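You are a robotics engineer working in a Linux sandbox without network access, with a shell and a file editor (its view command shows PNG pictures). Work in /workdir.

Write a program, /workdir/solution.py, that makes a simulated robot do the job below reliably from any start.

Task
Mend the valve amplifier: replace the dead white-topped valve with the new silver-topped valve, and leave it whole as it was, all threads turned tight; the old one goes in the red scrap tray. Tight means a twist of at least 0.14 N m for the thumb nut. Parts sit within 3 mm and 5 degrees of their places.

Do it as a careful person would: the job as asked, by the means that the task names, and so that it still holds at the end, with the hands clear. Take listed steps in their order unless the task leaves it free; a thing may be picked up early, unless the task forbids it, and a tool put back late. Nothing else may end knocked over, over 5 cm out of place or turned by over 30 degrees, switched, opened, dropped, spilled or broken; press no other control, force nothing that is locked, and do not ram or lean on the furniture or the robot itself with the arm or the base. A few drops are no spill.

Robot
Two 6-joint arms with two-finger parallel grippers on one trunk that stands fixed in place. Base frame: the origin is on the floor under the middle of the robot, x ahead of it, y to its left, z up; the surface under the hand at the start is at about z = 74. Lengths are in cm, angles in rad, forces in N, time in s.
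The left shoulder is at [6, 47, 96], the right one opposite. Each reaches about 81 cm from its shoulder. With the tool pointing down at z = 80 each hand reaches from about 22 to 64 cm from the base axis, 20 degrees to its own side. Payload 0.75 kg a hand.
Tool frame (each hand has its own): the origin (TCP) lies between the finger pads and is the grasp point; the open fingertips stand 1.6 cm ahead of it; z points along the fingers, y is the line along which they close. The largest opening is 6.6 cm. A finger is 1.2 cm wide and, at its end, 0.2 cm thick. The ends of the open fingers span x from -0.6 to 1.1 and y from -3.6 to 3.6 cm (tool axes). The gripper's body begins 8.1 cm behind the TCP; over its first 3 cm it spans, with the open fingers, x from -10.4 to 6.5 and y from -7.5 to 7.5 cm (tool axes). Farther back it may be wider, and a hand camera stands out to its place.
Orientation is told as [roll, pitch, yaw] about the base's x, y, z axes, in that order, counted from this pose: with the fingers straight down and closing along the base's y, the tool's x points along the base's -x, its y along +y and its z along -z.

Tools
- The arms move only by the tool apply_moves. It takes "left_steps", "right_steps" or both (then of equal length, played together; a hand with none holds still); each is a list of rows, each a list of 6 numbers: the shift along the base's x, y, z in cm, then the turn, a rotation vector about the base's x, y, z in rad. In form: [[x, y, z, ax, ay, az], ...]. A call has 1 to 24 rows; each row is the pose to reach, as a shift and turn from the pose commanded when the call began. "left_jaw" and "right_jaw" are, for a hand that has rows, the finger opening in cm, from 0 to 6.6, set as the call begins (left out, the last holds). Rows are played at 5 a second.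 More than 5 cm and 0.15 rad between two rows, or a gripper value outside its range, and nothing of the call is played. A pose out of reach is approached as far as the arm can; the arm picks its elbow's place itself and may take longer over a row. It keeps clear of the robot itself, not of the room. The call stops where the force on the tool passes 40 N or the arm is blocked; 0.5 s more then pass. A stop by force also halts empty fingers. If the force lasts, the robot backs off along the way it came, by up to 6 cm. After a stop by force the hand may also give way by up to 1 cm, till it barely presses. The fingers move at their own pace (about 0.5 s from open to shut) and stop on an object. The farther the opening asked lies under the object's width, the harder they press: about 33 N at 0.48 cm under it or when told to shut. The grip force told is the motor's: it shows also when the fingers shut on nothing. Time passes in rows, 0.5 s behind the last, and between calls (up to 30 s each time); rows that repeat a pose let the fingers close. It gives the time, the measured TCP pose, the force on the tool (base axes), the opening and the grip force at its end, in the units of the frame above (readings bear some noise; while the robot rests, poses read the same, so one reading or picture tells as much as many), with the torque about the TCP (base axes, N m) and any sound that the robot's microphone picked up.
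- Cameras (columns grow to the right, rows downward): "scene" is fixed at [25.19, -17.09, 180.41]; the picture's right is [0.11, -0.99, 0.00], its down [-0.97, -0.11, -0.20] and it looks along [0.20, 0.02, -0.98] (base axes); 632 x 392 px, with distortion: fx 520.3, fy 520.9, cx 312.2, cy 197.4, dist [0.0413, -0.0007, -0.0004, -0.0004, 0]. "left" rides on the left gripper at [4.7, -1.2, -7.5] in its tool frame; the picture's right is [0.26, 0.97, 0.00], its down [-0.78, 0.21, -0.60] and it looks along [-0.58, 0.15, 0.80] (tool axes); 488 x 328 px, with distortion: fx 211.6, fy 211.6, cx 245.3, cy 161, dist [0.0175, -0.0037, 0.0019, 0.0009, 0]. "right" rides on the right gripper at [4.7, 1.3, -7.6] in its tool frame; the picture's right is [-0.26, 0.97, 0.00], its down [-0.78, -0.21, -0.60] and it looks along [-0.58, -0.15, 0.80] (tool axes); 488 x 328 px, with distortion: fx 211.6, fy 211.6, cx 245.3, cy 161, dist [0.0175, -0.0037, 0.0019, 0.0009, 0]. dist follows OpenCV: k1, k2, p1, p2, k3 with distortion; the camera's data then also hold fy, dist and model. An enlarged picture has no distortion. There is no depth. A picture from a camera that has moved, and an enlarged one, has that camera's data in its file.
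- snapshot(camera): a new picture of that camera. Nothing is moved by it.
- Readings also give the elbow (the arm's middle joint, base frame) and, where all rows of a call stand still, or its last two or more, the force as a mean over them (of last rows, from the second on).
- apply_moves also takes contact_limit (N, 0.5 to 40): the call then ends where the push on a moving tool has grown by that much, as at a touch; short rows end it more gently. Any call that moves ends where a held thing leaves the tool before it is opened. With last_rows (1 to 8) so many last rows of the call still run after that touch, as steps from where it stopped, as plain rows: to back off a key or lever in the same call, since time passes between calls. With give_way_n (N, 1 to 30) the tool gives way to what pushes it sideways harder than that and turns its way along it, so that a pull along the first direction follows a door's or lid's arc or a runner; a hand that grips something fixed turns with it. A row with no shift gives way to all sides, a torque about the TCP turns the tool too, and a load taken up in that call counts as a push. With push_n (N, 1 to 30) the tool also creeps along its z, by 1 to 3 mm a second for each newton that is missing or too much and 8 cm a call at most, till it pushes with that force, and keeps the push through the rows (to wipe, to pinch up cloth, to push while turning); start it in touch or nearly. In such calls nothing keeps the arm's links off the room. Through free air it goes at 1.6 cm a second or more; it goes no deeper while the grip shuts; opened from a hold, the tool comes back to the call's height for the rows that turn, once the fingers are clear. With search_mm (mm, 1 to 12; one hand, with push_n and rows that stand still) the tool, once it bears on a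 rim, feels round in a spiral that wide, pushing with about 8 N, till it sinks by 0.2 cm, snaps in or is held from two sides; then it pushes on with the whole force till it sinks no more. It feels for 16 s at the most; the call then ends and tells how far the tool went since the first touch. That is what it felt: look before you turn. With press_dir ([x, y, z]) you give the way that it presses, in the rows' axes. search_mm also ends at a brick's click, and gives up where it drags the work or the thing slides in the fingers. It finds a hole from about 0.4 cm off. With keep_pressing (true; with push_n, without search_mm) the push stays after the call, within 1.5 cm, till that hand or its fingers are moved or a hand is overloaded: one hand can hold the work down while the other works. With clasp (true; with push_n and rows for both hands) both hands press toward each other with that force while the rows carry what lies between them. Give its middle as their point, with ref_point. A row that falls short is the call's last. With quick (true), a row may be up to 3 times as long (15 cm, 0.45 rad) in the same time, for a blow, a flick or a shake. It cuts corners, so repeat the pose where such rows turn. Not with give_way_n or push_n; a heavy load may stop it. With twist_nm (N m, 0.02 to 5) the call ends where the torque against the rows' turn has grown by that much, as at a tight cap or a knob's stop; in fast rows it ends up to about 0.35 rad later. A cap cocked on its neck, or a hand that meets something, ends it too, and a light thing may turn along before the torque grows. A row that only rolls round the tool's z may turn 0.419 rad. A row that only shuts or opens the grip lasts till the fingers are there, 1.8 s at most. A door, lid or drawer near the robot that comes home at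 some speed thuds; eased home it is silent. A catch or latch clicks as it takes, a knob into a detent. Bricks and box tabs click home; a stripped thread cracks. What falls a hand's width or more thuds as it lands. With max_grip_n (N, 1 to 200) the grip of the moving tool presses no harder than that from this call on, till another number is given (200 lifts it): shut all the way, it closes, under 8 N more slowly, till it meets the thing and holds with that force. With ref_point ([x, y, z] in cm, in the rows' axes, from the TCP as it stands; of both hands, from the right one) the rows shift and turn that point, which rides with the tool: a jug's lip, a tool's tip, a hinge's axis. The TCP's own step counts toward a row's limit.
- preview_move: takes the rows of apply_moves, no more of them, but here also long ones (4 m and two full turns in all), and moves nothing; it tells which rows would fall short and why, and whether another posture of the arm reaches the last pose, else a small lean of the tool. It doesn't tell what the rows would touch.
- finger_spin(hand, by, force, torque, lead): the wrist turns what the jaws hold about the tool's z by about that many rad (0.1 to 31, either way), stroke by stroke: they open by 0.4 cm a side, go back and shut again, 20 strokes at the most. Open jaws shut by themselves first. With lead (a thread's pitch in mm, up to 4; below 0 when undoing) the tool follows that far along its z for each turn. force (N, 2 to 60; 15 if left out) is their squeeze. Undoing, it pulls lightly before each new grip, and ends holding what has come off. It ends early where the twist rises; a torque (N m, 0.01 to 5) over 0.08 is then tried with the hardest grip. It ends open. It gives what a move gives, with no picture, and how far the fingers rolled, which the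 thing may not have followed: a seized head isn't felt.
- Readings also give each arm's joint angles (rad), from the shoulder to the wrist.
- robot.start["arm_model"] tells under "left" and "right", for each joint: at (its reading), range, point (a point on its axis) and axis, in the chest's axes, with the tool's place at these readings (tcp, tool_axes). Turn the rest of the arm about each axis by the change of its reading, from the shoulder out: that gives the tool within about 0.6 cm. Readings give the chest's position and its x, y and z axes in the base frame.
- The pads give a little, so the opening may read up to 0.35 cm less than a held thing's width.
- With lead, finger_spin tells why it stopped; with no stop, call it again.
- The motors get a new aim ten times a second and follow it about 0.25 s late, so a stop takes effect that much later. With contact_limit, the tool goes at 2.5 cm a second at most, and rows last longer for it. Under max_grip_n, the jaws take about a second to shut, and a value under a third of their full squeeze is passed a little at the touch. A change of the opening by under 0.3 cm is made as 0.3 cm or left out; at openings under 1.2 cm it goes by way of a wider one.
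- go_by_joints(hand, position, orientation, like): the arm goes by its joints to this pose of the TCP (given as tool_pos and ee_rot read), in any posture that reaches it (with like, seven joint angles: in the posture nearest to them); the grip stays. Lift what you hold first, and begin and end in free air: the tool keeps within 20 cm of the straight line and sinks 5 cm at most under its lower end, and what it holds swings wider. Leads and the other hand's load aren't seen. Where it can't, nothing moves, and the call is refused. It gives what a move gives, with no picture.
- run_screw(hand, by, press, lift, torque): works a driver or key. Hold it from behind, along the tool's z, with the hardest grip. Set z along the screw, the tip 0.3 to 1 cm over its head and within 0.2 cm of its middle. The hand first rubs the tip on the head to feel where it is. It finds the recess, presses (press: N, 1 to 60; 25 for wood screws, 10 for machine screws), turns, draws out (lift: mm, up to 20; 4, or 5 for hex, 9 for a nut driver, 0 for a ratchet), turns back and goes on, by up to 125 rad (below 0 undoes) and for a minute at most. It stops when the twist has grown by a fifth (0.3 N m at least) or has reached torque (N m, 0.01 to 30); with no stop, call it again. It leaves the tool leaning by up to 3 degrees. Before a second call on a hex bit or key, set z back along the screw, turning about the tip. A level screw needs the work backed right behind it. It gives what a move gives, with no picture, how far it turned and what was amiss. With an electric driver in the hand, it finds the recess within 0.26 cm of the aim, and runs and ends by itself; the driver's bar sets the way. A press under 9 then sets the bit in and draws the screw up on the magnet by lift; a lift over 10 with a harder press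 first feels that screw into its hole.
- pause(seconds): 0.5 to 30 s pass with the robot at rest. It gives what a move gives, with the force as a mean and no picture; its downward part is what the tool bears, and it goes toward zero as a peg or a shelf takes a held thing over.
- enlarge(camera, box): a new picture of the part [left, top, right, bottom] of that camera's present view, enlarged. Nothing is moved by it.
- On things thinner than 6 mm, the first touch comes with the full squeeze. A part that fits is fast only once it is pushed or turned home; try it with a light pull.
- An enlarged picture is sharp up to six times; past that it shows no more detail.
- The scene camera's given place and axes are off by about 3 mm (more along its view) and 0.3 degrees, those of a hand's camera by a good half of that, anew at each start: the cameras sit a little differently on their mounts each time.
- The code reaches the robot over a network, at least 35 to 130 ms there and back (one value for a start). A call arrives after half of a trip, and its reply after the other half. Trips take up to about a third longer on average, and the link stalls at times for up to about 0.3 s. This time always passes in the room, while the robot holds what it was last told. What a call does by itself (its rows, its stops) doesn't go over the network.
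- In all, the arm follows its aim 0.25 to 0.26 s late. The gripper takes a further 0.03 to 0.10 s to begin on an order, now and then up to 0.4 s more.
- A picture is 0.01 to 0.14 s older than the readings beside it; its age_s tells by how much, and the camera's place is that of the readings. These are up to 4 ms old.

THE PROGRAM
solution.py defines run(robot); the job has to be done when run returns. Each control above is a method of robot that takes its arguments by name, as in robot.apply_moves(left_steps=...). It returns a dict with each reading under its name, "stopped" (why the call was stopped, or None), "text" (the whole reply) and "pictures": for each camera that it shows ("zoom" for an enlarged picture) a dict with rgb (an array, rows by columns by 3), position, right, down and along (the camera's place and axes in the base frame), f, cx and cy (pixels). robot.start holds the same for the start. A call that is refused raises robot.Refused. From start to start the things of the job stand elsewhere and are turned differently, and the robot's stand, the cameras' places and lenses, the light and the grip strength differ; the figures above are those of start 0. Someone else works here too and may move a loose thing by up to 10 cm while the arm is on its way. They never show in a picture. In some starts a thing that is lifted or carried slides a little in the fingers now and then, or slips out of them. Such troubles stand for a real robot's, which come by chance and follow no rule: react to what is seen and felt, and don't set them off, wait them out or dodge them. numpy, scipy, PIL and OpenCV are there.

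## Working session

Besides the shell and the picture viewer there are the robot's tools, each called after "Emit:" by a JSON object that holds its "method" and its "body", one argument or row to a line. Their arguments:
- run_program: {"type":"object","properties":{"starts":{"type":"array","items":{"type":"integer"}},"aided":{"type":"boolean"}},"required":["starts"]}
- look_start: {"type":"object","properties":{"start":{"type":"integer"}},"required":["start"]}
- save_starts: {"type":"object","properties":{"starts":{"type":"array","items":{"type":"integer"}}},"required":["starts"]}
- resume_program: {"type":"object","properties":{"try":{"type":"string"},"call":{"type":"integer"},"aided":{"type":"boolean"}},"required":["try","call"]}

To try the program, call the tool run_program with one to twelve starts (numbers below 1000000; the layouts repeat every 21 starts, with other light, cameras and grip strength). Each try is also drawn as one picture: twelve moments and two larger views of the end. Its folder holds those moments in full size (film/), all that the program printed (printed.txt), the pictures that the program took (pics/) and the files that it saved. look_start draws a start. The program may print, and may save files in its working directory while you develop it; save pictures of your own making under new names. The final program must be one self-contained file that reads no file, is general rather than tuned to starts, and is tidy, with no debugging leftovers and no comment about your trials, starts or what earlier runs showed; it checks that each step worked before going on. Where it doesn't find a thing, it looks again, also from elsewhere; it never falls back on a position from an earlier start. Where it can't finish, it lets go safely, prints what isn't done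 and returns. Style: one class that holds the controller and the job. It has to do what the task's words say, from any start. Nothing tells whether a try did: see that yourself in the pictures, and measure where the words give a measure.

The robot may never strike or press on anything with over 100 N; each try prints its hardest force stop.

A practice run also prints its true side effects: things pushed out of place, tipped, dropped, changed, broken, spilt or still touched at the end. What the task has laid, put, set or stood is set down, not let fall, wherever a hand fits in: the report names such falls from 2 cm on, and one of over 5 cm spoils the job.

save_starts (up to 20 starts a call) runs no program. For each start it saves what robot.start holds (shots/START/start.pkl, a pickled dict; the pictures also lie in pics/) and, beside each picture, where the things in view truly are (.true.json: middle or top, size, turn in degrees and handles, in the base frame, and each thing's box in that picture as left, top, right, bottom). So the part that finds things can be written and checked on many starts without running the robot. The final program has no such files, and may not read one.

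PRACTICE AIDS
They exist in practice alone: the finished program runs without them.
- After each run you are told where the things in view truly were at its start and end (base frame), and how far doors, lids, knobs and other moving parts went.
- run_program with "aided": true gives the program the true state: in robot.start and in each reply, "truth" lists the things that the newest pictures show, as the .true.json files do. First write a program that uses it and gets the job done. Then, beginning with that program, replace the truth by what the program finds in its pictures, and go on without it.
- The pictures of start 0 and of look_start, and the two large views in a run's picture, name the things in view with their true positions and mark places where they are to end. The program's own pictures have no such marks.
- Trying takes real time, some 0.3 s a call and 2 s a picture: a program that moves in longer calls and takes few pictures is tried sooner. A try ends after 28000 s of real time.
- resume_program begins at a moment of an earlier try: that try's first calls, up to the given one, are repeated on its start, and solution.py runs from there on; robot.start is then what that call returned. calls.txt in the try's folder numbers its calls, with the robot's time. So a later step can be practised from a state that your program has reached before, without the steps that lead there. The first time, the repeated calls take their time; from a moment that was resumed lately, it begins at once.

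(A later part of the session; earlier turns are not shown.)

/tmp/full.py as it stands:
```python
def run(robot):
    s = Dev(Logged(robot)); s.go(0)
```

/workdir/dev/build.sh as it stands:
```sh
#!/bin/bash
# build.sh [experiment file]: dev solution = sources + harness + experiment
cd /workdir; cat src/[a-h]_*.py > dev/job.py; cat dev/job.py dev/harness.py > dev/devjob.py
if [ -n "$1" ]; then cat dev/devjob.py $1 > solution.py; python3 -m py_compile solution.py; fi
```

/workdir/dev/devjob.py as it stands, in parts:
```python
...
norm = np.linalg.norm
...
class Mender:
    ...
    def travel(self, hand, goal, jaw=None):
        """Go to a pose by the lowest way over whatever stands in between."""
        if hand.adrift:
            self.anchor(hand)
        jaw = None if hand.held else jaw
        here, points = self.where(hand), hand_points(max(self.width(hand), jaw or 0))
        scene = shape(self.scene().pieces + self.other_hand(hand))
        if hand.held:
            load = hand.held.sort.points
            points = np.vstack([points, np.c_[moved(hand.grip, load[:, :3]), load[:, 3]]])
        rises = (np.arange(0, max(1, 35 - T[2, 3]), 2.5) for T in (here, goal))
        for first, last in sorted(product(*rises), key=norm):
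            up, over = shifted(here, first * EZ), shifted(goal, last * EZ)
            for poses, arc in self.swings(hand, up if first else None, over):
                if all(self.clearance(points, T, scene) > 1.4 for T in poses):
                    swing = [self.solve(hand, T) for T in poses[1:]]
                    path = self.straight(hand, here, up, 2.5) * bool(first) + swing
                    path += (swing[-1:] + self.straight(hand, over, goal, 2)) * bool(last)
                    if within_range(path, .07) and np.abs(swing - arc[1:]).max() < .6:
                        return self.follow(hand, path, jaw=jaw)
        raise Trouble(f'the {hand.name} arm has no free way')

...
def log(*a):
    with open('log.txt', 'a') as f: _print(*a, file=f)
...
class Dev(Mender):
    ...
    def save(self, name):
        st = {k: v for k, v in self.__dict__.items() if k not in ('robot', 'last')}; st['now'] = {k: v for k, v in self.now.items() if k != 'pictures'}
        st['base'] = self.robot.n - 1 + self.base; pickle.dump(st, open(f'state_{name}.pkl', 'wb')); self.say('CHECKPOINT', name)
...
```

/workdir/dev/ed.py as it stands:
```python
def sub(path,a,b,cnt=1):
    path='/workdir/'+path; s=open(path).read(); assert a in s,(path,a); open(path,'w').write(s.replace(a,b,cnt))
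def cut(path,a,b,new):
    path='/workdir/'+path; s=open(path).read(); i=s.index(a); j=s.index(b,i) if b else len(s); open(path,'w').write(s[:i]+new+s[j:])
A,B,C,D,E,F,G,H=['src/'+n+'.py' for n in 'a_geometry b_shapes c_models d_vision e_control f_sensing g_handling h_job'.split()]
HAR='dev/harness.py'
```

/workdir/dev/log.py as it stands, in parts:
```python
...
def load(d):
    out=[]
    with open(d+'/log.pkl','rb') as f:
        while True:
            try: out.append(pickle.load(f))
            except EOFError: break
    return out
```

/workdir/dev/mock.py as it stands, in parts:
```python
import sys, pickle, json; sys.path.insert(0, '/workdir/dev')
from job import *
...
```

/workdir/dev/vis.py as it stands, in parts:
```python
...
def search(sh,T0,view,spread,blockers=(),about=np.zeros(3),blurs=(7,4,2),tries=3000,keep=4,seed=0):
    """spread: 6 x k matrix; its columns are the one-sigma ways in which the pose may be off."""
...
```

View /workdir/runs/056_start161/film.png

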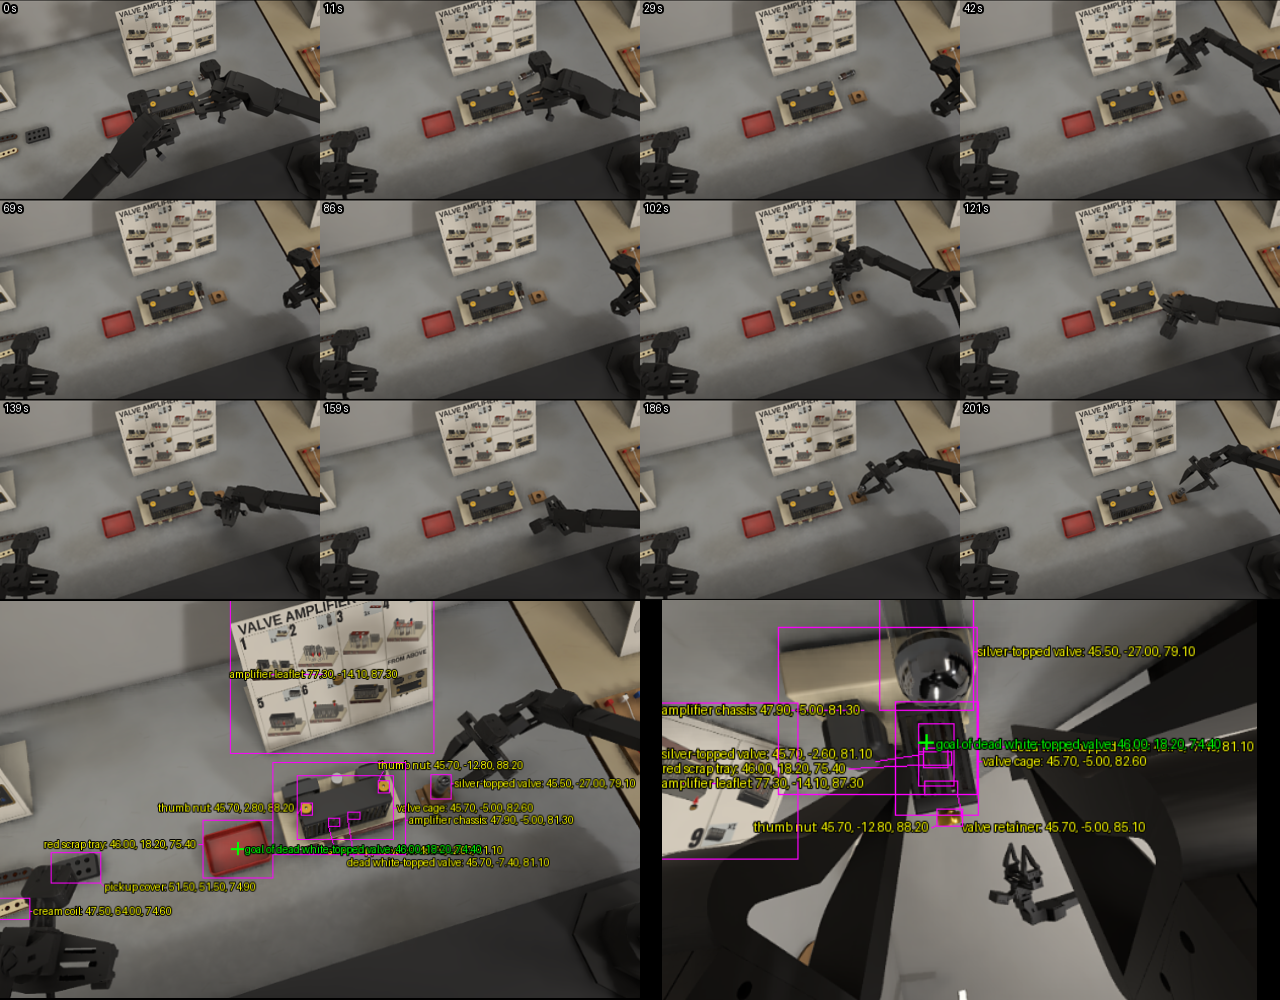

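```bash
cd /workdir; dev/build.sh /tmp/full.py; cat dev/sum.sh; cat dev/calls.py
```

```text
#!/bin/bash
# sum.sh PREFIX: one block per run with troubles
for d in /workdir/runs/$1*; do echo "## $(basename $d): $(grep -c . $d/log.txt) lines, last: $(grep -v CHECKP $d/log.txt | grep '^\[' | tail -1 | cut -c1-60)"
awk '/====/{step=$0; sub(/.*==== /,"",step)} /RECOVER|GAVE UP|tighten (True|False)|heard.*(thud|crack|clat|break|smash)|STOPPED/ && !/left the tool.*time:/ {print "   (" step ") " $0}' $d/log.txt | sed 's/  */ /g; s/<run_path>.//; s/Trouble: //; s/; the commanded pose.*//; s/stopped in row//; s/ arm was stopped//' | cut -c1-${2:-170} | head -${3:-14}; done
import pickle,sys,numpy as np
np.set_printoptions(precision=3,suppress=True,linewidth=200)
run,a,b,h=sys.argv[1],int(sys.argv[2]),int(sys.argv[3]),sys.argv[4]
f=open(f'/workdir/runs/{run}/log.pkl','rb')
while True:
    try: n,name,k,r=pickle.load(f)
    except Exception: break
    if a<=n<=b and name in('apply_moves','go_by_joints'): print(n,name[0],len(k.get(h+'_steps',[])),k.get(h+'_jaw'),np.delete(r[h+'_joint angles'],2),r[h+'_tool_pos'],r[h+'_contact_force'],r[h+'_grip_width'],r[h+'_gripper_force'],r[h+'_torque'][2],r.get('heard') or '')
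```

Emit:
{"method": "run_program", "body": {
  "starts": [164,171]
}}

```text
start 164: the program ran to its end; ended at 955 s after 724 calls; force stops 0; side effects: none; picture: runs/057_start164/film.png
truly, at the start (base frame, cm): valve cage middle [45.7, -15.0, 82.6], turned -90.0 degrees; silver-topped valve middle [45.7, -12.6, 81.1], turned -90.0 degrees; silver-topped valve middle [54.9, -38.3, 75.5], turned 155.0 degrees; thumb nut middle [45.7, -7.2, 88.2], turned -90.0 degrees; thumb nut middle [45.7, -22.8, 88.2], turned -90.0 degrees; dead white-topped valve middle [45.7, -17.4, 81.1], turned -90.0 degrees; amp scrap top [46.0, 8.2, 74.4], turned -90.0 degrees; red scrap tray middle [46.0, 8.2, 75.4], turned -90.0 degrees; amplifier chassis middle [47.9, -15.0, 81.3], turned -90.0 degrees
truly, at the end (base frame, cm): valve cage middle [45.4, -15.1, 82.6], turned -89.0 degrees; silver-topped valve middle [45.5, -12.7, 81.1], turned -89.0 degrees; silver-topped valve middle [45.5, -17.5, 81.1], turned -1.0 degrees; thumb nut middle [45.4, -7.3, 88.2], turned -3.0 degrees; thumb nut middle [45.6, -22.9, 88.2], turned -2.0 degrees; dead white-topped valve middle [45.5, 8.0, 75.9], turned 179.0 degrees; amp scrap top [46.0, 8.2, 74.4], turned -90.0 degrees; pickup cover middle [51.5, 41.5, 74.9], turned -90.0 degrees; cream coil middle [47.5, 54.0, 74.6], turned -86.0 degrees; black coil middle [54.0, 54.0, 74.6], turned -93.0 degrees; amplifier chassis middle [47.7, -15.1, 81.3], turned -89.0 degrees

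start 171: the program ran to its end; ended at 816 s after 573 calls; force stops 0; side effects: amp nut0 on the floor; picture: runs/057_start171/film.png
truly, at the start (base frame, cm): valve cage middle [45.7, -5.0, 82.6], turned -90.0 degrees; silver-topped valve middle [37.1, -30.9, 75.5], turned -127.0 degrees; thumb nut middle [45.7, 2.8, 88.2], turned -90.0 degrees; thumb nut middle [45.7, -12.8, 88.2], turned -90.0 degrees; dead white-topped valve middle [45.7, -7.4, 81.1], turned -90.0 degrees; amp scrap top [46.0, 18.2, 74.4], turned -90.0 degrees; red scrap tray middle [46.0, 18.2, 75.4], turned -90.0 degrees; amplifier chassis middle [48.0, -5.0, 81.3], turned -90.0 degrees
truly, at the end (base frame, cm): valve cage middle [45.7, -5.0, 82.6], turned -90.0 degrees; silver-topped valve middle [45.4, -27.1, 79.1], turned -60.0 degrees; thumb nut middle [34.3, -26.1, 74.7], turned 170.0 degrees; dead white-topped valve middle [45.7, -7.4, 81.1], turned -90.0 degrees; amp scrap top [46.0, 18.2, 74.4], turned -90.0 degrees; pickup cover middle [51.5, 51.5, 74.9], turned -90.0 degrees; red scrap tray middle [46.0, 18.2, 75.4], turned -90.0 degrees; cream coil middle [47.5, 64.0, 74.6], turned -86.0 degrees
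Trouble: the left arm was stopped (stopped in row 6 (left hand): the held thing left the tool; the commanded pose is now the measured one).
Trouble: the left nut was not found.
Trouble: the left nut was not found.
Trouble: the left nut was not found.
Trouble: the left nut was not found.
Trouble: the left nut was not found.
Trouble: the left nut was not found.
Trouble: the left nut was not found.
Trouble: the left nut was not found.
```

```bash
cd /workdir; grep -n "==== 3" runs/057_start171/log.txt; awk '/==== 3/{f=1} f' runs/057_start171/log.txt | grep -v "tint\|trim\|stroke" | cut -c1-190 | head -40
```

```text
94:[222s c150] ==== 3 undo the left nut
[222s c150] ==== 3 undo the left nut
  v31 locate l 0.82 n316 far 0.8 [-0.02 -0.07 -0.3 ] [-0.3  0.3  0.1] 
  v32 spot left nut 0.64 n66 [ 0.01  7.8  13.55] by [ 0.01 -0.    0.05] [-0.  0.  0.] 
  settled [-0.16  0.12  0.04] [-0.9  0.6  0.9]
[332s c204] grasp left nut 2.09 [ 7.2 -6.5  2.4]
  v33 locate l 0.86 n97 far 0.3 [-0.07 -0.12  0.01] [-0.1  0.1  0.2] 
  v33 inspect left nut 0.70 n46 [-0.04  0.02 -0.02] [ 0.  -0.1  0. ] 
[335s c207] height left nut seen 2.30 joints [0.08 0.06 2.28] force [ 10.5 -13.4  -2. ]
[335s c207] plan left nut 1.08 0.0s left  -> [-11.   15.5   0. ] [0.89 0.72 1.54 0.04 0.92 0.79]
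     STOPPED: stopped in row 6 (left hand): the held thing left the tool; the commanded pose is now the measured one ['time: 337.4', "left joints allow a turn about the tool's z of: [5.934, 
[337s c208] RECOVER <run_path>.Trouble: the left arm was stopped (stopped in row 6 (left hand): the held thing left the tool; the commanded pose is now the measured one)
     heard: thud call 210
  v34 locate r 0.74 n23 far 0.7 [-0.07  0.27 -0.09] [0.2 0.2 0.1] 
  v35 spot left nut 0.00 n0 [ 0.    7.8  13.96] by [0. 0. 0.] [0. 0. 0.] BAD
  v36 locate r 0.78 n260 far 1.0 [ 0.17 -0.23  0.23] [ 0.1 -0.5  0.1] 
  v37 spot left nut 0.21 n70 [-0.16  7.88 13.32] by [-0.16  0.08 -0.64] [ 5.5 -0.5 -0.1] BAD
  v38 locate r 0.87 n80 far 2.9 [ 0.24 -0.2   0.17] [0.1 0.7 0.2] 
  v39 spot left nut 0.13 n71 [-0.06  7.73 13.08] by [-0.06 -0.07 -0.88] [-0.1  1.8 -0. ] BAD
  v40 locate r 0.83 n127 far 0.9 [-0.14  0.1  -0.09] [-0.1  0.1  0.2] 
  v41 spot left nut 0.00 n3 [ 0.    7.8  13.96] by [0. 0. 0.] [0. 0. 0.] BAD
  v42 locate r 0.79 n83 far 0.5 [ 0.05  0.06 -0.05] [-0.  -0.   0.1] 
  v43 spot left nut 0.00 n0 [ 0.    7.8  13.96] by [0. 0. 0.] [0. 0. 0.] BAD
  v44 locate r 0.80 n65 far 0.6 [-0.05  0.08 -0.01] [0.2 0.1 0.2] 
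  v45 spot left nut 0.00 n0 [ 0.    7.8  13.96] by [0. 0. 0.] [0. 0. 0.] BAD
  v46 locate r 0.77 n98 far 1.0 [-0.15  0.05 -0.16] [-0.  -0.1  0. ] 
  v47 spot left nut 0.00 n0 [ 0.    7.8  13.96] by [0. 0. 0.] [0. 0. 0.] BAD
  v48 locate l 0.00 n0 far 0.0 [0. 0. 0.] [0. 0. 0.] BAD
  v49 spot left nut 0.00 n0 [ 0.    7.8  13.96] by [0. 0. 0.] [0. 0. 0.] BAD
  v50 locate l 0.72 n220 far 1.1 [-0.27 -0.13  0.01] [-0.1  0.1  0.3] 
  v51 spot left nut 0.19 n68 [-0.31  8.02 13.64] by [-0.31  0.22 -0.32] [ 3.8 -1.4 -0.1] BAD
  v52 locate l 0.87 n166 far 0.7 [-0.07 -0.06  0.11] [-0.1  0.2  0. ] 
  v53 spot left nut 0.28 n47 [ 0.09  7.63 14.13] by [ 0.09 -0.17  0.17] [1.1 0.7 0. ] BAD
  v54 locate l 0.79 n198 far 0.8 [ 0.02 -0.06 -0.09] [-0.3  0.1  0. ] 
  v55 spot left nut 0.14 n68 [-0.01  8.03 13.57] by [-0.01  0.23 -0.39] [ 0.2 -0.1  0. ] BAD
  v56 locate l 0.82 n118 far 0.9 [-0.02  0.18  0.03] [-0.1 -0.2 -0.1] 
  v57 spot left nut 0.00 n0 [ 0.    7.8  13.96] by [0. 0. 0.] [0. 0. 0.] BAD
  v58 locate l 0.77 n46 far 0.5 [-0.04 -0.01 -0.07] [0.1 0.1 0.2] 
  v59 spot left nut 0.00 n0 [ 0.    7.8  13.96] by [0. 0. 0.] [0. 0. 0.] BAD
  v60 locate l 0.71 n27 far 0.5 [0.14 0.07 0.02] [ 0.2 -0.   0.2] 
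  v61 spot left nut 0.00 n0 [ 0.    7.8  13.96] by [0. 0. 0.] [0. 0. 0.] BAD
```

View /workdir/runs/057_start171/film.png

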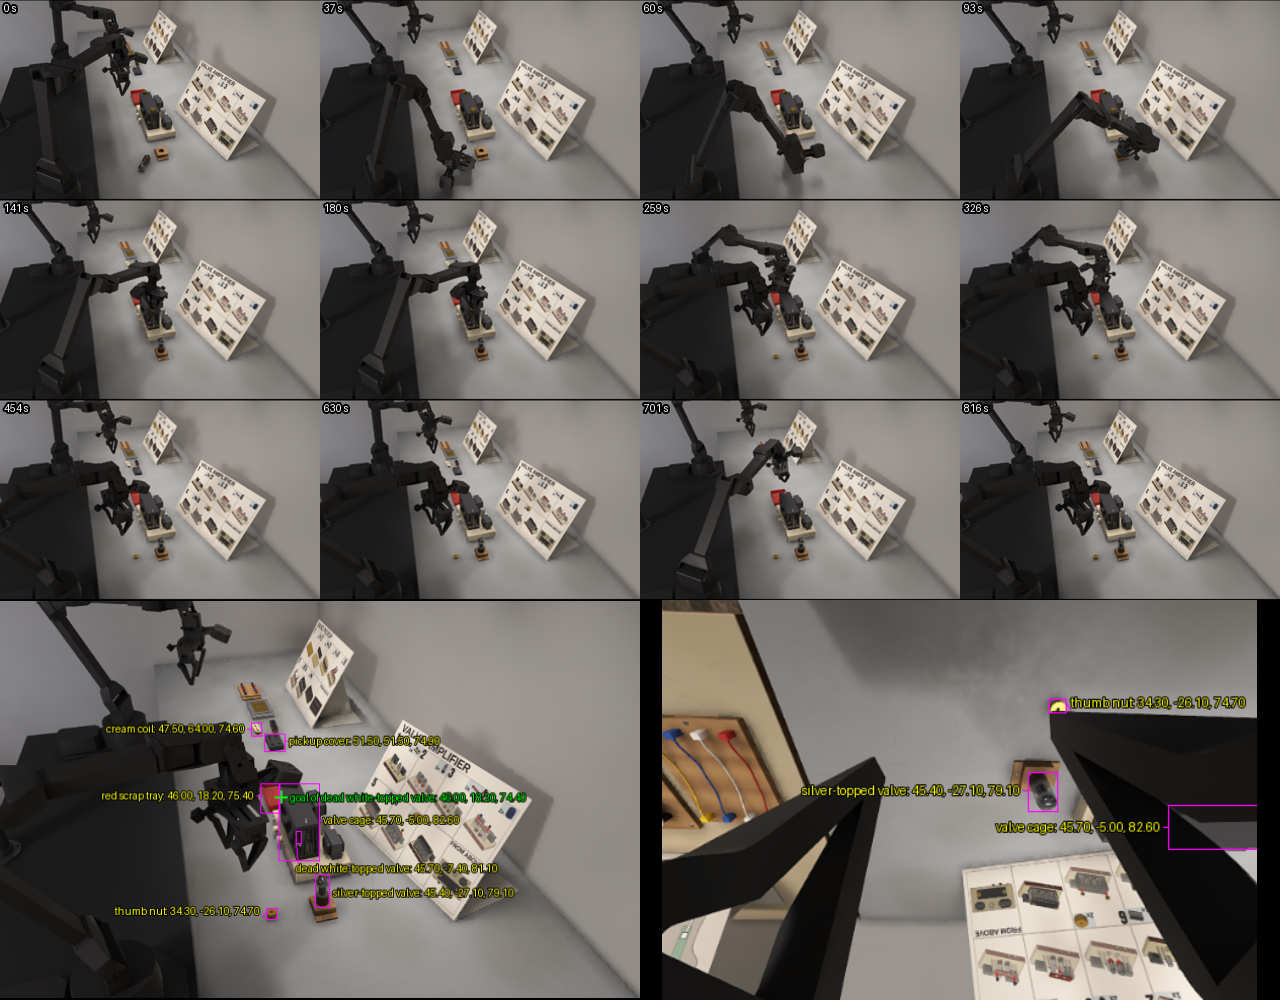

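```bash
cd /workdir; python3 dev/calls.py 057_start171 203 211 left; python3 - <<'E'
import pickle, numpy as np
np.set_printoptions(precision=2,suppress=True,linewidth=200)
f=open('/workdir/runs/057_start171/log.pkl','rb')
while True:
    try: n,name,k,r=pickle.load(f)
    except Exception: break
    if 208<=n<=210 and name!='note': print(n,name,r['time'], np.array(k.get('left_steps',[])), [l for l in r['text'].split('\n') if not l.startswith(('left_', 'right_', 'chest'))])
E
grep -h "left the tool" runs/0[3-5]*/printed.txt | wc -l; for d in runs/0[3-5]*; do [ -f $d/log.txt ] && awk -v d=$d '/====/{step=$0; sub(/.*==== /,"",step)} /STOPPED.*left the tool/ {print d, step, $5}' $d/log.txt; done | cut -c1-100
```

```text
203 a 16 None [ 0.857  0.918  0.642 -0.035  1.484  2.875] [45.44, 2.57, 89.9] [6.1, -7.4, 3.1] 2.09 33.1 0.02 
204 a 2 0 [ 0.857  0.918  0.642 -0.035  1.482  2.876] [45.44, 2.57, 89.88] [7.2, -6.5, 2.4] 2.09 33.0 0.0 
205 a 4 None [ 0.857  0.913  0.609 -0.033  1.513  2.876] [45.46, 2.51, 91.17] [6.9, -7.3, -3.8] 2.09 33.2 0.02 
206 a 4 None [ 0.857  0.894  0.613 -0.035  1.518  2.876] [45.43, 2.58, 92.26] [10.5, -13.4, -2.0] 2.09 33.1 0.0 
208 a 24 None [ 0.857  0.759  0.644 -0.031  1.504  2.868] [45.18, 2.69, 99.25] [-12.6, 13.2, -5.8] 0.0 26.2 0.01 
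209 g 0 None [ 0.857  0.759  0.644 -0.031  1.504  2.868] [45.19, 2.68, 99.27] [-11.4, 12.9, -4.3] 0.0 26.0 -0.01 
210 a 2 1.2 [ 0.857  0.761  0.63  -0.035  1.51   2.875] [45.33, 2.66, 99.65] [-0.1, 1.3, -3.5] 1.22 0.1 0.03 thud
211 g 0 None [ 0.857  0.759  0.63  -0.037  1.511  2.875] [45.34, 2.68, 99.67] [-5.6, 5.8, -3.5] 1.22 0.0 0.04 
208 apply_moves 337.4 [[ -0.08   0.15   1.65  -0.01  -0.01   0.  ]
 [ -0.15   0.23   3.52  -0.04  -0.03   0.  ]
 [ -0.21   0.31   5.39  -0.06  -0.05   0.  ]
 [ -0.17   0.26   7.31  -0.09  -0.08  -0.  ]
 [ -0.87   0.51   6.2   -0.06  -0.08  -0.12]
 [ -1.43   0.89   5.1   -0.04  -0.09  -0.24]
 [ -1.98   1.28   3.99  -0.01  -0.09  -0.36]
 [ -2.53   1.66   2.89   0.01  -0.09  -0.47]
 [ -3.09   2.05   1.78   0.03  -0.09  -0.59]
 [ -3.65   2.43   0.68   0.06  -0.09  -0.7 ]
 [ -4.21   2.82  -0.43   0.08  -0.08  -0.82]
 [ -4.77   3.21  -1.53   0.09  -0.08  -0.94]
 [ -5.33   3.6   -2.63   0.11  -0.08  -1.05]
 [ -5.89   3.99  -3.73   0.12  -0.07  -1.17]
 [ -6.46   4.38  -4.84   0.13  -0.07  -1.28]
 [ -7.02   4.77  -5.94   0.14  -0.07  -1.4 ]
 [ -7.59   5.16  -7.04   0.15  -0.06  -1.52]
 [ -8.36   5.81  -9.76   0.16  -0.02  -1.63]
 [ -8.95   6.23 -10.83   0.16  -0.02  -1.75]
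 [ -9.54   6.65 -11.89   0.16  -0.01  -1.86]
 [-10.12   7.07 -12.95   0.16  -0.01  -1.98]
 [-10.71   7.49 -14.01   0.16  -0.    -2.09]
 [-10.71   7.49 -14.01   0.16  -0.    -2.09]
 [-10.72   7.49 -15.26   0.16  -0.    -2.09]] ['time: 337.4', "left joints allow a turn about the tool's z of: [5.934, -0.175]", 'stopped in row 6 (left hand): the held thing left the tool; the commanded pose is now the measured one']
209 go_by_joints 338.2 [] ['time: 338.2']
210 apply_moves 339.2 [[ 0.03 -0.04  1.69 -0.02 -0.02 -0.  ]
 [ 0.03 -0.04  1.69 -0.02 -0.02 -0.  ]] ['time: 339.2', "left joints allow a turn about the tool's z of: [5.934, -0.175]", 'heard: thud']
31
runs/030_start42 15 tighten the right nut 18
runs/030_start42 15 tighten the right nut 18
runs/030_start42 15 tighten the right nut 13
runs/030_start42 15 tighten the right nut 18
runs/030_start42 15 tighten the right nut 10
runs/030_start54 15 tighten the right nut 18
runs/030_start54 15 tighten the right nut 11
runs/030_start54 15 tighten the right nut 12
runs/030_start54 15 tighten the right nut 18
runs/030_start54 15 tighten the right nut 6
runs/030_start62 3 undo the left nut 14
runs/030_start62 3 undo the left nut 18
runs/030_start62 14 put the cage back 5
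runs/031_start45 3 undo the left nut 9
runs/034_start64 15 tighten the right nut 7
runs/034_start65 3 undo the left nut 9
runs/034_start65 3 undo the left nut 9
runs/034_start69 7 lift the retainer off 6
runs/034_start72 11 put the retainer back 8
runs/034_start74 10 plug the new valve in 1
runs/035_start102 7 lift the retainer off 11
runs/043_start108 1 stand the new valve up 1
runs/043_start108 11 put the retainer back 5
runs/043_start111 4 lift the cage off 5
runs/045_start138 15 tighten the right nut 16
runs/052_start155 7 lift the retainer off 10
runs/052_start165 11 put the retainer back 6
runs/057_start171 3 undo the left nut 6
```

```bash
cd /workdir; python3 - <<'E'
import sys; sys.path.insert(0,'/workdir/dev')
from ed import *
sub(E, '''        for first, last in sorted(product(*rises), key=norm):
''', '''        heights = np.array([here[2, 3], goal[2, 3]]) 
        for first, last in sorted(product(*rises), key=lambda rise: norm(rise) + 3 * bool(hand.held) * max(heights + rise)):
''')
E
grep -n "go_by" runs/054_start164/calls.txt; grep -n "go_by" runs/054_start171/calls.txt; grep "====" runs/057_start164/log.txt; ls runs/054_start164/pics | wc -l
```

```text
1:1 0.8 s go_by_joints
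4:4 5.3 s go_by_joints
452:452 603.8 s go_by_joints
454:454 605.8 s go_by_joints
511:511 664.5 s go_by_joints
513:513 666.5 s go_by_joints
525:525 679.4 s go_by_joints
527:527 681.3 s go_by_joints
1:1 0.8 s go_by_joints
4:4 4.8 s go_by_joints
1043:1043 1270.5 s go_by_joints
1045:1045 1272.2 s go_by_joints
[0s c0] ==== 0 find the things
[27s c24] ==== 1 stand the new valve up
[76s c65] ==== 2 undo the right nut
[186s c121] ==== 3 undo the left nut
[296s c177] ==== 4 lift the cage off
[323s c199] ==== 5 pull the right cap
[347s c222] ==== 6 pull the left cap
[375s c247] ==== 7 lift the retainer off
[405s c275] ==== 8 find the dead valve
[410s c277] ==== 9 take the dead valve out
[459s c317] ==== 10 plug the new valve in
[511s c366] ==== 11 put the retainer back
[552s c405] ==== 12 push the left cap on
[592s c444] ==== 13 push the right cap on
[632s c484] ==== 14 put the cage back
[680s c533] ==== 15 tighten the right nut
[814s c629] ==== 16 tighten the left nut
[945s c721] ==== 17 put the dead valve in the tray
280
```

```bash
cd /workdir; sed -n '395,530p' runs/054_start164/calls.txt | awk '{printf "%s:%s%s ", $1, $2, substr($4,1,1)}'; echo; ls runs/054_start164/pics | grep png | awk -F_ '$1>400 && $1<530' | tr '\n' ' '; python3 - <<'E'
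from PIL import Image, ImageDraw
import glob
fs=[f for f in sorted(glob.glob('/workdir/runs/054_start164/pics/*.png')) if 430<int(f.split('/')[-1].split('_')[0])<530]
W=Image.new('RGB',(1600,270*((len(fs)+3)//4)))
for i,f in enumerate(fs):
    im=Image.open(f).resize((400,270)); ImageDraw.Draw(im).text((4,4),f[-12:],fill=(255,255,0)); W.paste(im,(400*(i%4),270*(i//4)))
W.save('/tmp/m.png'); print(W.size)
E
```

```text
395:545.2a 396:546.5a 397:546.6e 398:548.5a 399:549.4a 400:550.8a 401:550.9e 402:550.9e 403:556.4a 404:556.4e 405:556.5e 406:558.4a 407:559.1a 408:559.9a 409:560.9a 410:561.6a 411:562.4a 412:563.1a 413:563.9a 414:564.9a 415:566.4a 416:567.4a 417:571.9a 418:572.0e 419:572.0e 420:573.8a 421:574.5a 422:575.5a 423:575.6e 424:575.6e 425:577.4a 426:578.1a 427:578.9a 428:579.6a 429:580.4a 430:581.1a 431:581.2e 432:583.1a 433:584.5a 434:585.8a 435:585.9e 436:587.8a 437:588.7a 438:589.7a 439:589.7e 440:589.8e 441:595.1a 442:595.2e 443:595.3e 444:597.0a 445:598.1a 446:598.9a 447:599.7a 448:600.4a 449:601.2a 450:602.1a 451:603.1a 452:603.8g 453:605.0a 454:605.8g 455:608.7a 456:608.7e 457:608.8e 458:610.7a 459:611.9a 460:612.6a 461:613.4a 462:614.1a 463:615.1a 464:616.7a 465:617.6a 466:622.1a 467:622.1e 468:622.2e 469:623.9a 470:624.7a 471:626.0a 472:626.1e 473:626.1e 474:627.9a 475:629.1a 476:630.0a 477:631.2a 478:632.0a 479:633.1a 480:634.3a 481:635.1a 482:635.8a 483:636.6a 484:637.3a 485:638.1a 486:638.9a 487:639.6a 488:640.4a 489:641.1a 490:641.9a 491:641.9e 492:643.9a 493:645.2a 494:646.6a 495:646.6e 496:648.6a 497:649.6a 498:650.8a 499:650.8e 500:650.9e 501:656.5a 502:656.5e 503:656.6e 504:658.5a 505:659.7a 506:660.5a 507:661.2a 508:662.0a 509:662.8a 510:663.8a 511:664.5g 512:665.7a 513:666.5g 514:671.1a 515:671.1e 516:671.2e 517:672.5a 518:673.6a 519:674.4a 520:675.1a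 521:675.9a 522:676.7a 523:677.6a 524:678.6a 525:679.4g 526:680.5a 527:681.3g 528:686.9a 529:688.1a 530:688.1e 
403_zoom.png 404_zoom.png 407_zoom.png 408_zoom.png 420_zoom.png 421_zoom.png 425_zoom.png 426_zoom.png 437_zoom.png 441_zoom.png 445_zoom.png 446_zoom.png 448_zoom.png 449_zoom.png 463_zoom.png 464_zoom.png 468_zoom.png 469_zoom.png 476_zoom.png 480_zoom.png 485_zoom.png 486_zoom.png 488_zoom.png 489_zoom.png 502_zoom.png 503_zoom.png 514_zoom.png 515_zoom.png 519_zoom.png 520_zoom.png (1600, 1620)
```

View /tmp/m.png

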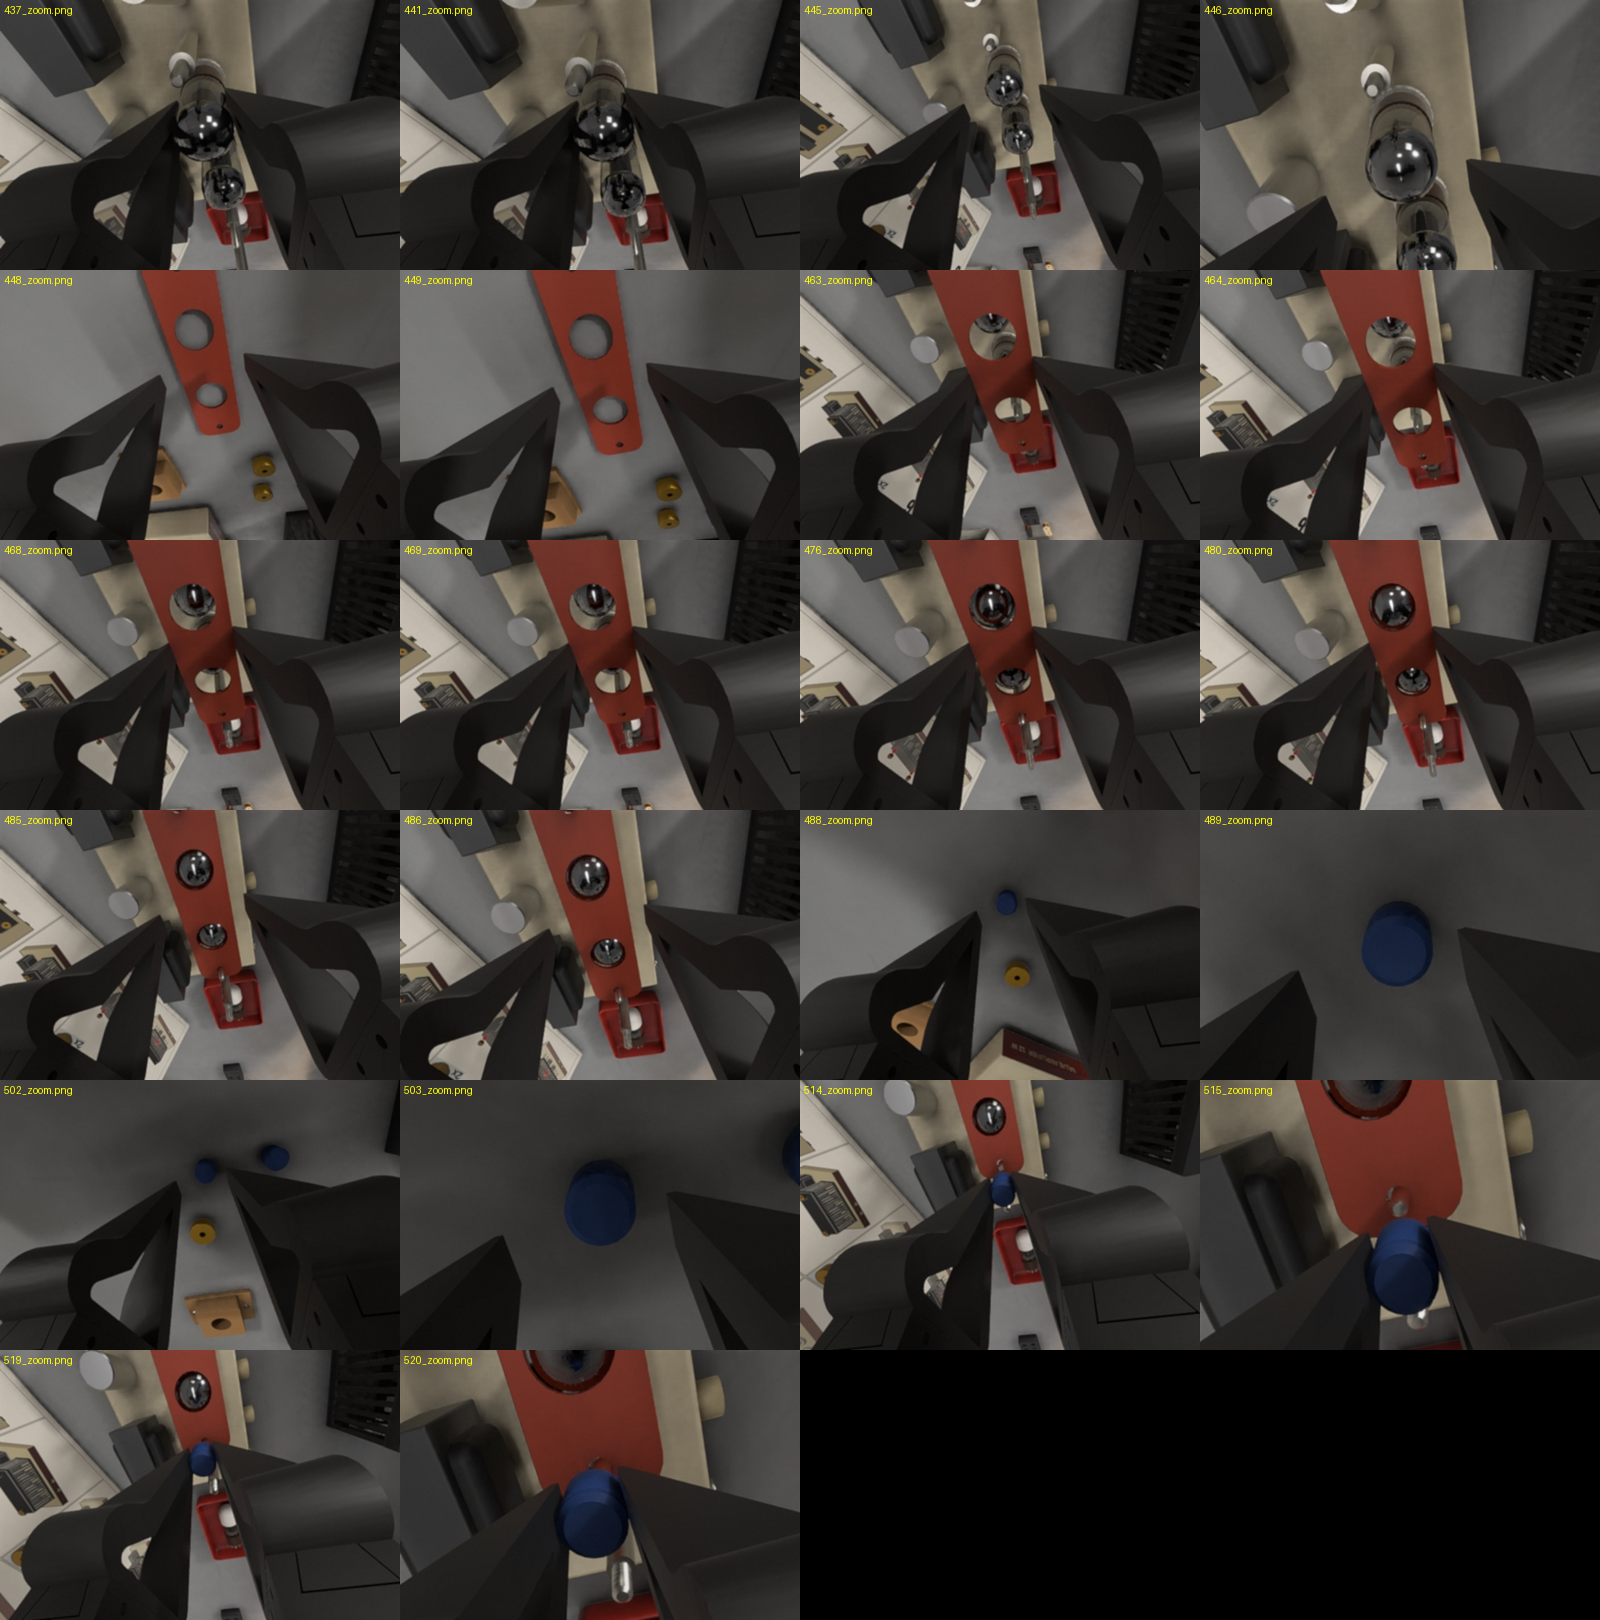

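```bash
cd /workdir; grep -n -B8 -A14 "passed its limit" runs/052_start165/log.txt | grep -v "tint" | cut -c1-200 | head -40
```

```text
295-  v99 spot retainer 0.77 n171 [ 0.01  0.02 11.  ] by [ 0.01  0.02 -0.02] [-0.   0.  -0.1] 
296-[705s c517] CHECKPOINT 12
297-[705s c517] ==== 12 push the left cap on
298-[705s c517] plan left cap 0.95 3.8s right [ 0.56  0.33  2.34 -0.12  0.58 -0.24] -> [ 0.    5.6  11.32] [ 0.83  0.88  0.81 -0.16  1.52 -0.81]
299-  v100 locate r 0.90 n26 far 0.2 [0.06 0.03 0.02] [ 0.  -0.1  0.1] 
300-  v101 spot left cap 0.58 n50 [-16.65 -19.89  -0.01] by [-0.07 -0.07 -0.01] [ 0.1 -0.1 -0. ] 
301-  trim [-0.05  0.07  0.51] -> [0.28 0.18 0.35] [ 0.5 -0.8  0.4] 6 calls
302-  settled [0.18 0.15 0.08] [-1.6 -1.7  3.9]
303:     STOPPED: stopped in row 2 (right hand): the force on the tool passed its limit at 40 N (the readings are from after the stop); the commanded pose is now the measured one ['time: 722.9', "righ
304-[723s c531] grasp left cap 1.36 [-1.7 -0.4 -0.1]
305:[723s c531] RECOVER <run_path>.Trouble: the right arm was stopped (stopped in row 2 (right hand): the force on the tool passed its limit at 40 N (the readings are from after the stop); the command
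306-[726s c535] plan left cap 1.02 1.9s right [0.48 0.33 2.36 0.06 0.55 0.3 ] -> [ 0.    5.6  11.32] [ 0.83  0.88  0.81 -0.16  1.52 -0.8 ]
307-  v102 locate r 0.66 n94 far 0.5 [-0.04 -0.05  0.04] [-0.1  0.1  0.1] 
308-  v103 spot left cap 0.52 n50 [-16.71 -20.22   0.01] by [-0.06 -0.32  0.01] [ 0.1 -0.   0. ] 
309-  trim [ 0.12 -0.09  0.56] -> [0.25 0.14 0.37] [ 0.6 -0.8 -0.5] 2 calls
310-  settled [0.17 0.04 0.07] [-1.5 -0.2  2.4]
311-[738s c545] grasp left cap 1.25 [-1.7 -2.  -0.1]
312-  v104 locate r 0.76 n335 far 1.1 [0.13 0.   0.03] [ 0.2 -0.5 -0.4] 
313-  v105 inspect left cap 0.57 n34 [-0.08 -0.01 -0.05] [ 0.   0.7 -0. ] 
314-  v106 locate r 0.75 n305 far 0.8 [ 0.05 -0.03 -0.02] [ 0.1 -0.1 -0.1] 
315-  v107 inspect left cap 0.68 n46 [-0.05 -0.02 -0.11] [ 0.   0.5 -0. ] 
316-  trim [ 0.05 -0.16  0.2 ] -> [0.05 0.23 0.78] [ 0.9  0.1 -0.2] 9 calls
317-  settled [-0.12 -0.1  -1.1 ] [4.4 6.2 5.5]
318-  v108 locate r 0.75 n207 far 1.5 [ 0.01 -0.02 -0.03] [ 0.8 -0.2  0.4] 
319-  v108 inspect left cap 0.65 n23 [-0.05 -0.02 -0.1 ] [ 0.   0.3 -0. ] 
```

```bash
cd /workdir; grep -h "grasp .* cap" runs/04[45]*/log.txt runs/05[27]*/log.txt | python3 -c "
import sys,re,numpy as np
F=[]
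for l in sys.stdin:
    m=re.search(r'c(\d+)\] grasp (\w+) cap (\S+) \[(.*)\]',l); F.append([int(m[1]),float(m[3]),*map(float,m[4].split())])
F=np.array(F); F=F[F[:,0]>380]; n=np.linalg.norm(F[:,2:],axis=1); print(len(F), np.percentile(n,[10,50,75,90,100]).round(1)); np.set_printoptions(suppress=True); print(F[np.argsort(-n)[:12]])"; grep -h "limit at" runs/0[45]*/printed.txt | cut -c1-100 | sort | uniq -c
```

```text
77 [ 0.8  2.2  4.2  5.6 25.3]
[[408.     1.39  20.    15.5   -0.3 ]
 [615.     1.23   7.3   16.1    0.4 ]
 [627.     1.23   6.2    5.3    0.7 ]
 [676.     1.23   4.7    5.6    0.4 ]
 [398.     1.38   4.4    5.4    0.5 ]
 [611.     1.24   1.5    4.     4.9 ]
 [453.     1.22  -5.3   -1.7    1.8 ]
 [540.     1.2   -4.9   -3.1   -0.5 ]
 [630.     1.23   2.7    4.7    0.  ]
 [570.     1.24   3.9    3.2   -1.1 ]
 [530.     1.22  -2.5   -3.4    2.5 ]
 [483.     1.22  -3.4   -3.1    0.6 ]]
      1 Trouble: the left arm was stopped (stopped in row 16 (left hand): the force on the tool passed its l
      1 Trouble: the left arm was stopped (stopped in row 18 (left hand): the force on the tool passed its l
      1 Trouble: the left arm was stopped (stopped in row 6 (left hand): the force on the tool passed its li
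      1 Trouble: the right arm was stopped (stopped in row 1 (right hand): the force on the tool passed its 
      5 Trouble: the right arm was stopped (stopped in row 2 (right hand): the force on the tool passed its 
```

```bash
cd /workdir; awk '{printf "%s", substr($4,1,1)} NR%100==0 {print " " NR, $2}' runs/054_start171/calls.txt; echo; python3 - <<'E'
from PIL import Image, ImageDraw
import glob
fs=sorted(glob.glob('/workdir/runs/054_start171/pics/*.png'), key=lambda f:int(f.split('/')[-1].split('_')[0]))
print(len(fs)); fs=fs[-100::2]
W=Image.new('RGB',(1600,135*((len(fs)+7)//8)))
for i,f in enumerate(fs):
    im=Image.open(f).resize((200,135)); ImageDraw.Draw(im).text((4,4),f.split('/')[-1][:4],fill=(255,255,0)); W.paste(im,(200*(i%8),135*(i//8)))
W.save('/tmp/m.png'); print(W.size)
E
```

```text
gaegaeaeeeeeeaeeaeeaaaeeaaaaaaaaaaaaaaaaaaaaaeeaaaeeaaaaaaaaaeaaaeaaaeeaaeeaaaaaaaaaaaaaaaaaaaaaaaaa 100 159.8
aaaaaaaaaaaaaaaeaaeaaaaaaaeeaaaaeeaaaaaaaaaaaaaaaaaaaaaaaaaaaaaaaaaaaaaaaaaaaaaaaaaaaaaaaaaaaaaaaaaa 200 328.2
aaaaaaaaeaaeaaaaaaaeeaaeeaaaaaaaaaaaaaaaeaaaaaaaeeaeeaaaaaaaaeaaaaaaaaeeaaeeaaaaaaaaaaaaaeaaaaaaaeea 300 459.1
eeaaaaaaaaaaaaaaeaaaaaaaaeeaeaeeaaaaaaaaaaaaaeaeeaaaaaaaaaaeeaeaaaaaaeeaaeeaaaaaaaaaeeaaaeeaaaaaaaaa 400 576.6
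aaaaeaaeeaaaaaaaaaaaaaaaaaeaaeeaaaaaaaaaaaaaaeaaeeaaaaaaaaaaaaaaaaaaaaaaaaaaaaeaaeeaaaaaaaaaaaaaaaaa 500 662.3
aeaaeeaaaaaaaaaaaaaaaaeaaeeaaaaaaaaaaaaaaaeaaeeaaaaaaaaaaaaaaaaaaaaaaaaaaaaeaaeeaaaaaaaaaaaaaaaeaaee 600 747.2
aaaaaaaaaaaaaaaaaaaaaaaaeaaeeaaaaaaaaaaaaeaaeeaaaaaaaaaaaaaaaaaaeaaeeaaaaaaaaaaaaaaaaaaaaaaaaaeaaaea 700 838.4
aaeeaeeaaaaaaaaaaaeeaaaeeaaaaaaaaaaaaaeaaeeaaaaaaaaaaaaeaaaeaaaeeaeeaaaaaaaaaaaaaeeaaaeeaaaaaaaaaaea 800 943.6
aaeaaaeeaaeeaaaaaaaaaaaaeeaaaeeaaaaaaaaaaeaaaeaaaeeaeeaaaaaaaaaeeaaaeeaaaaaaaaaaaeaaaeaaaeeaeeaaaaaa 900 1051.4
aaaaaaaaeeaaaeeaaaaaaaaaaeaaaaaaaaaaaaaaaaaaaaaaaaaaaaaaaaaaaaaaaaaaaaaaaaaaaaaaaaaaaaaaaaaeeaaaaaaa 1000 1191.1
aaaeeaaaeeaaaaaaaaaeaaaaaaaaaaaaaaaaaaaaaagagaaeeaaaaaaaaaaaaaaaaaaaaaaaaaaaaaaaaaaa
173
(1600, 945)
```

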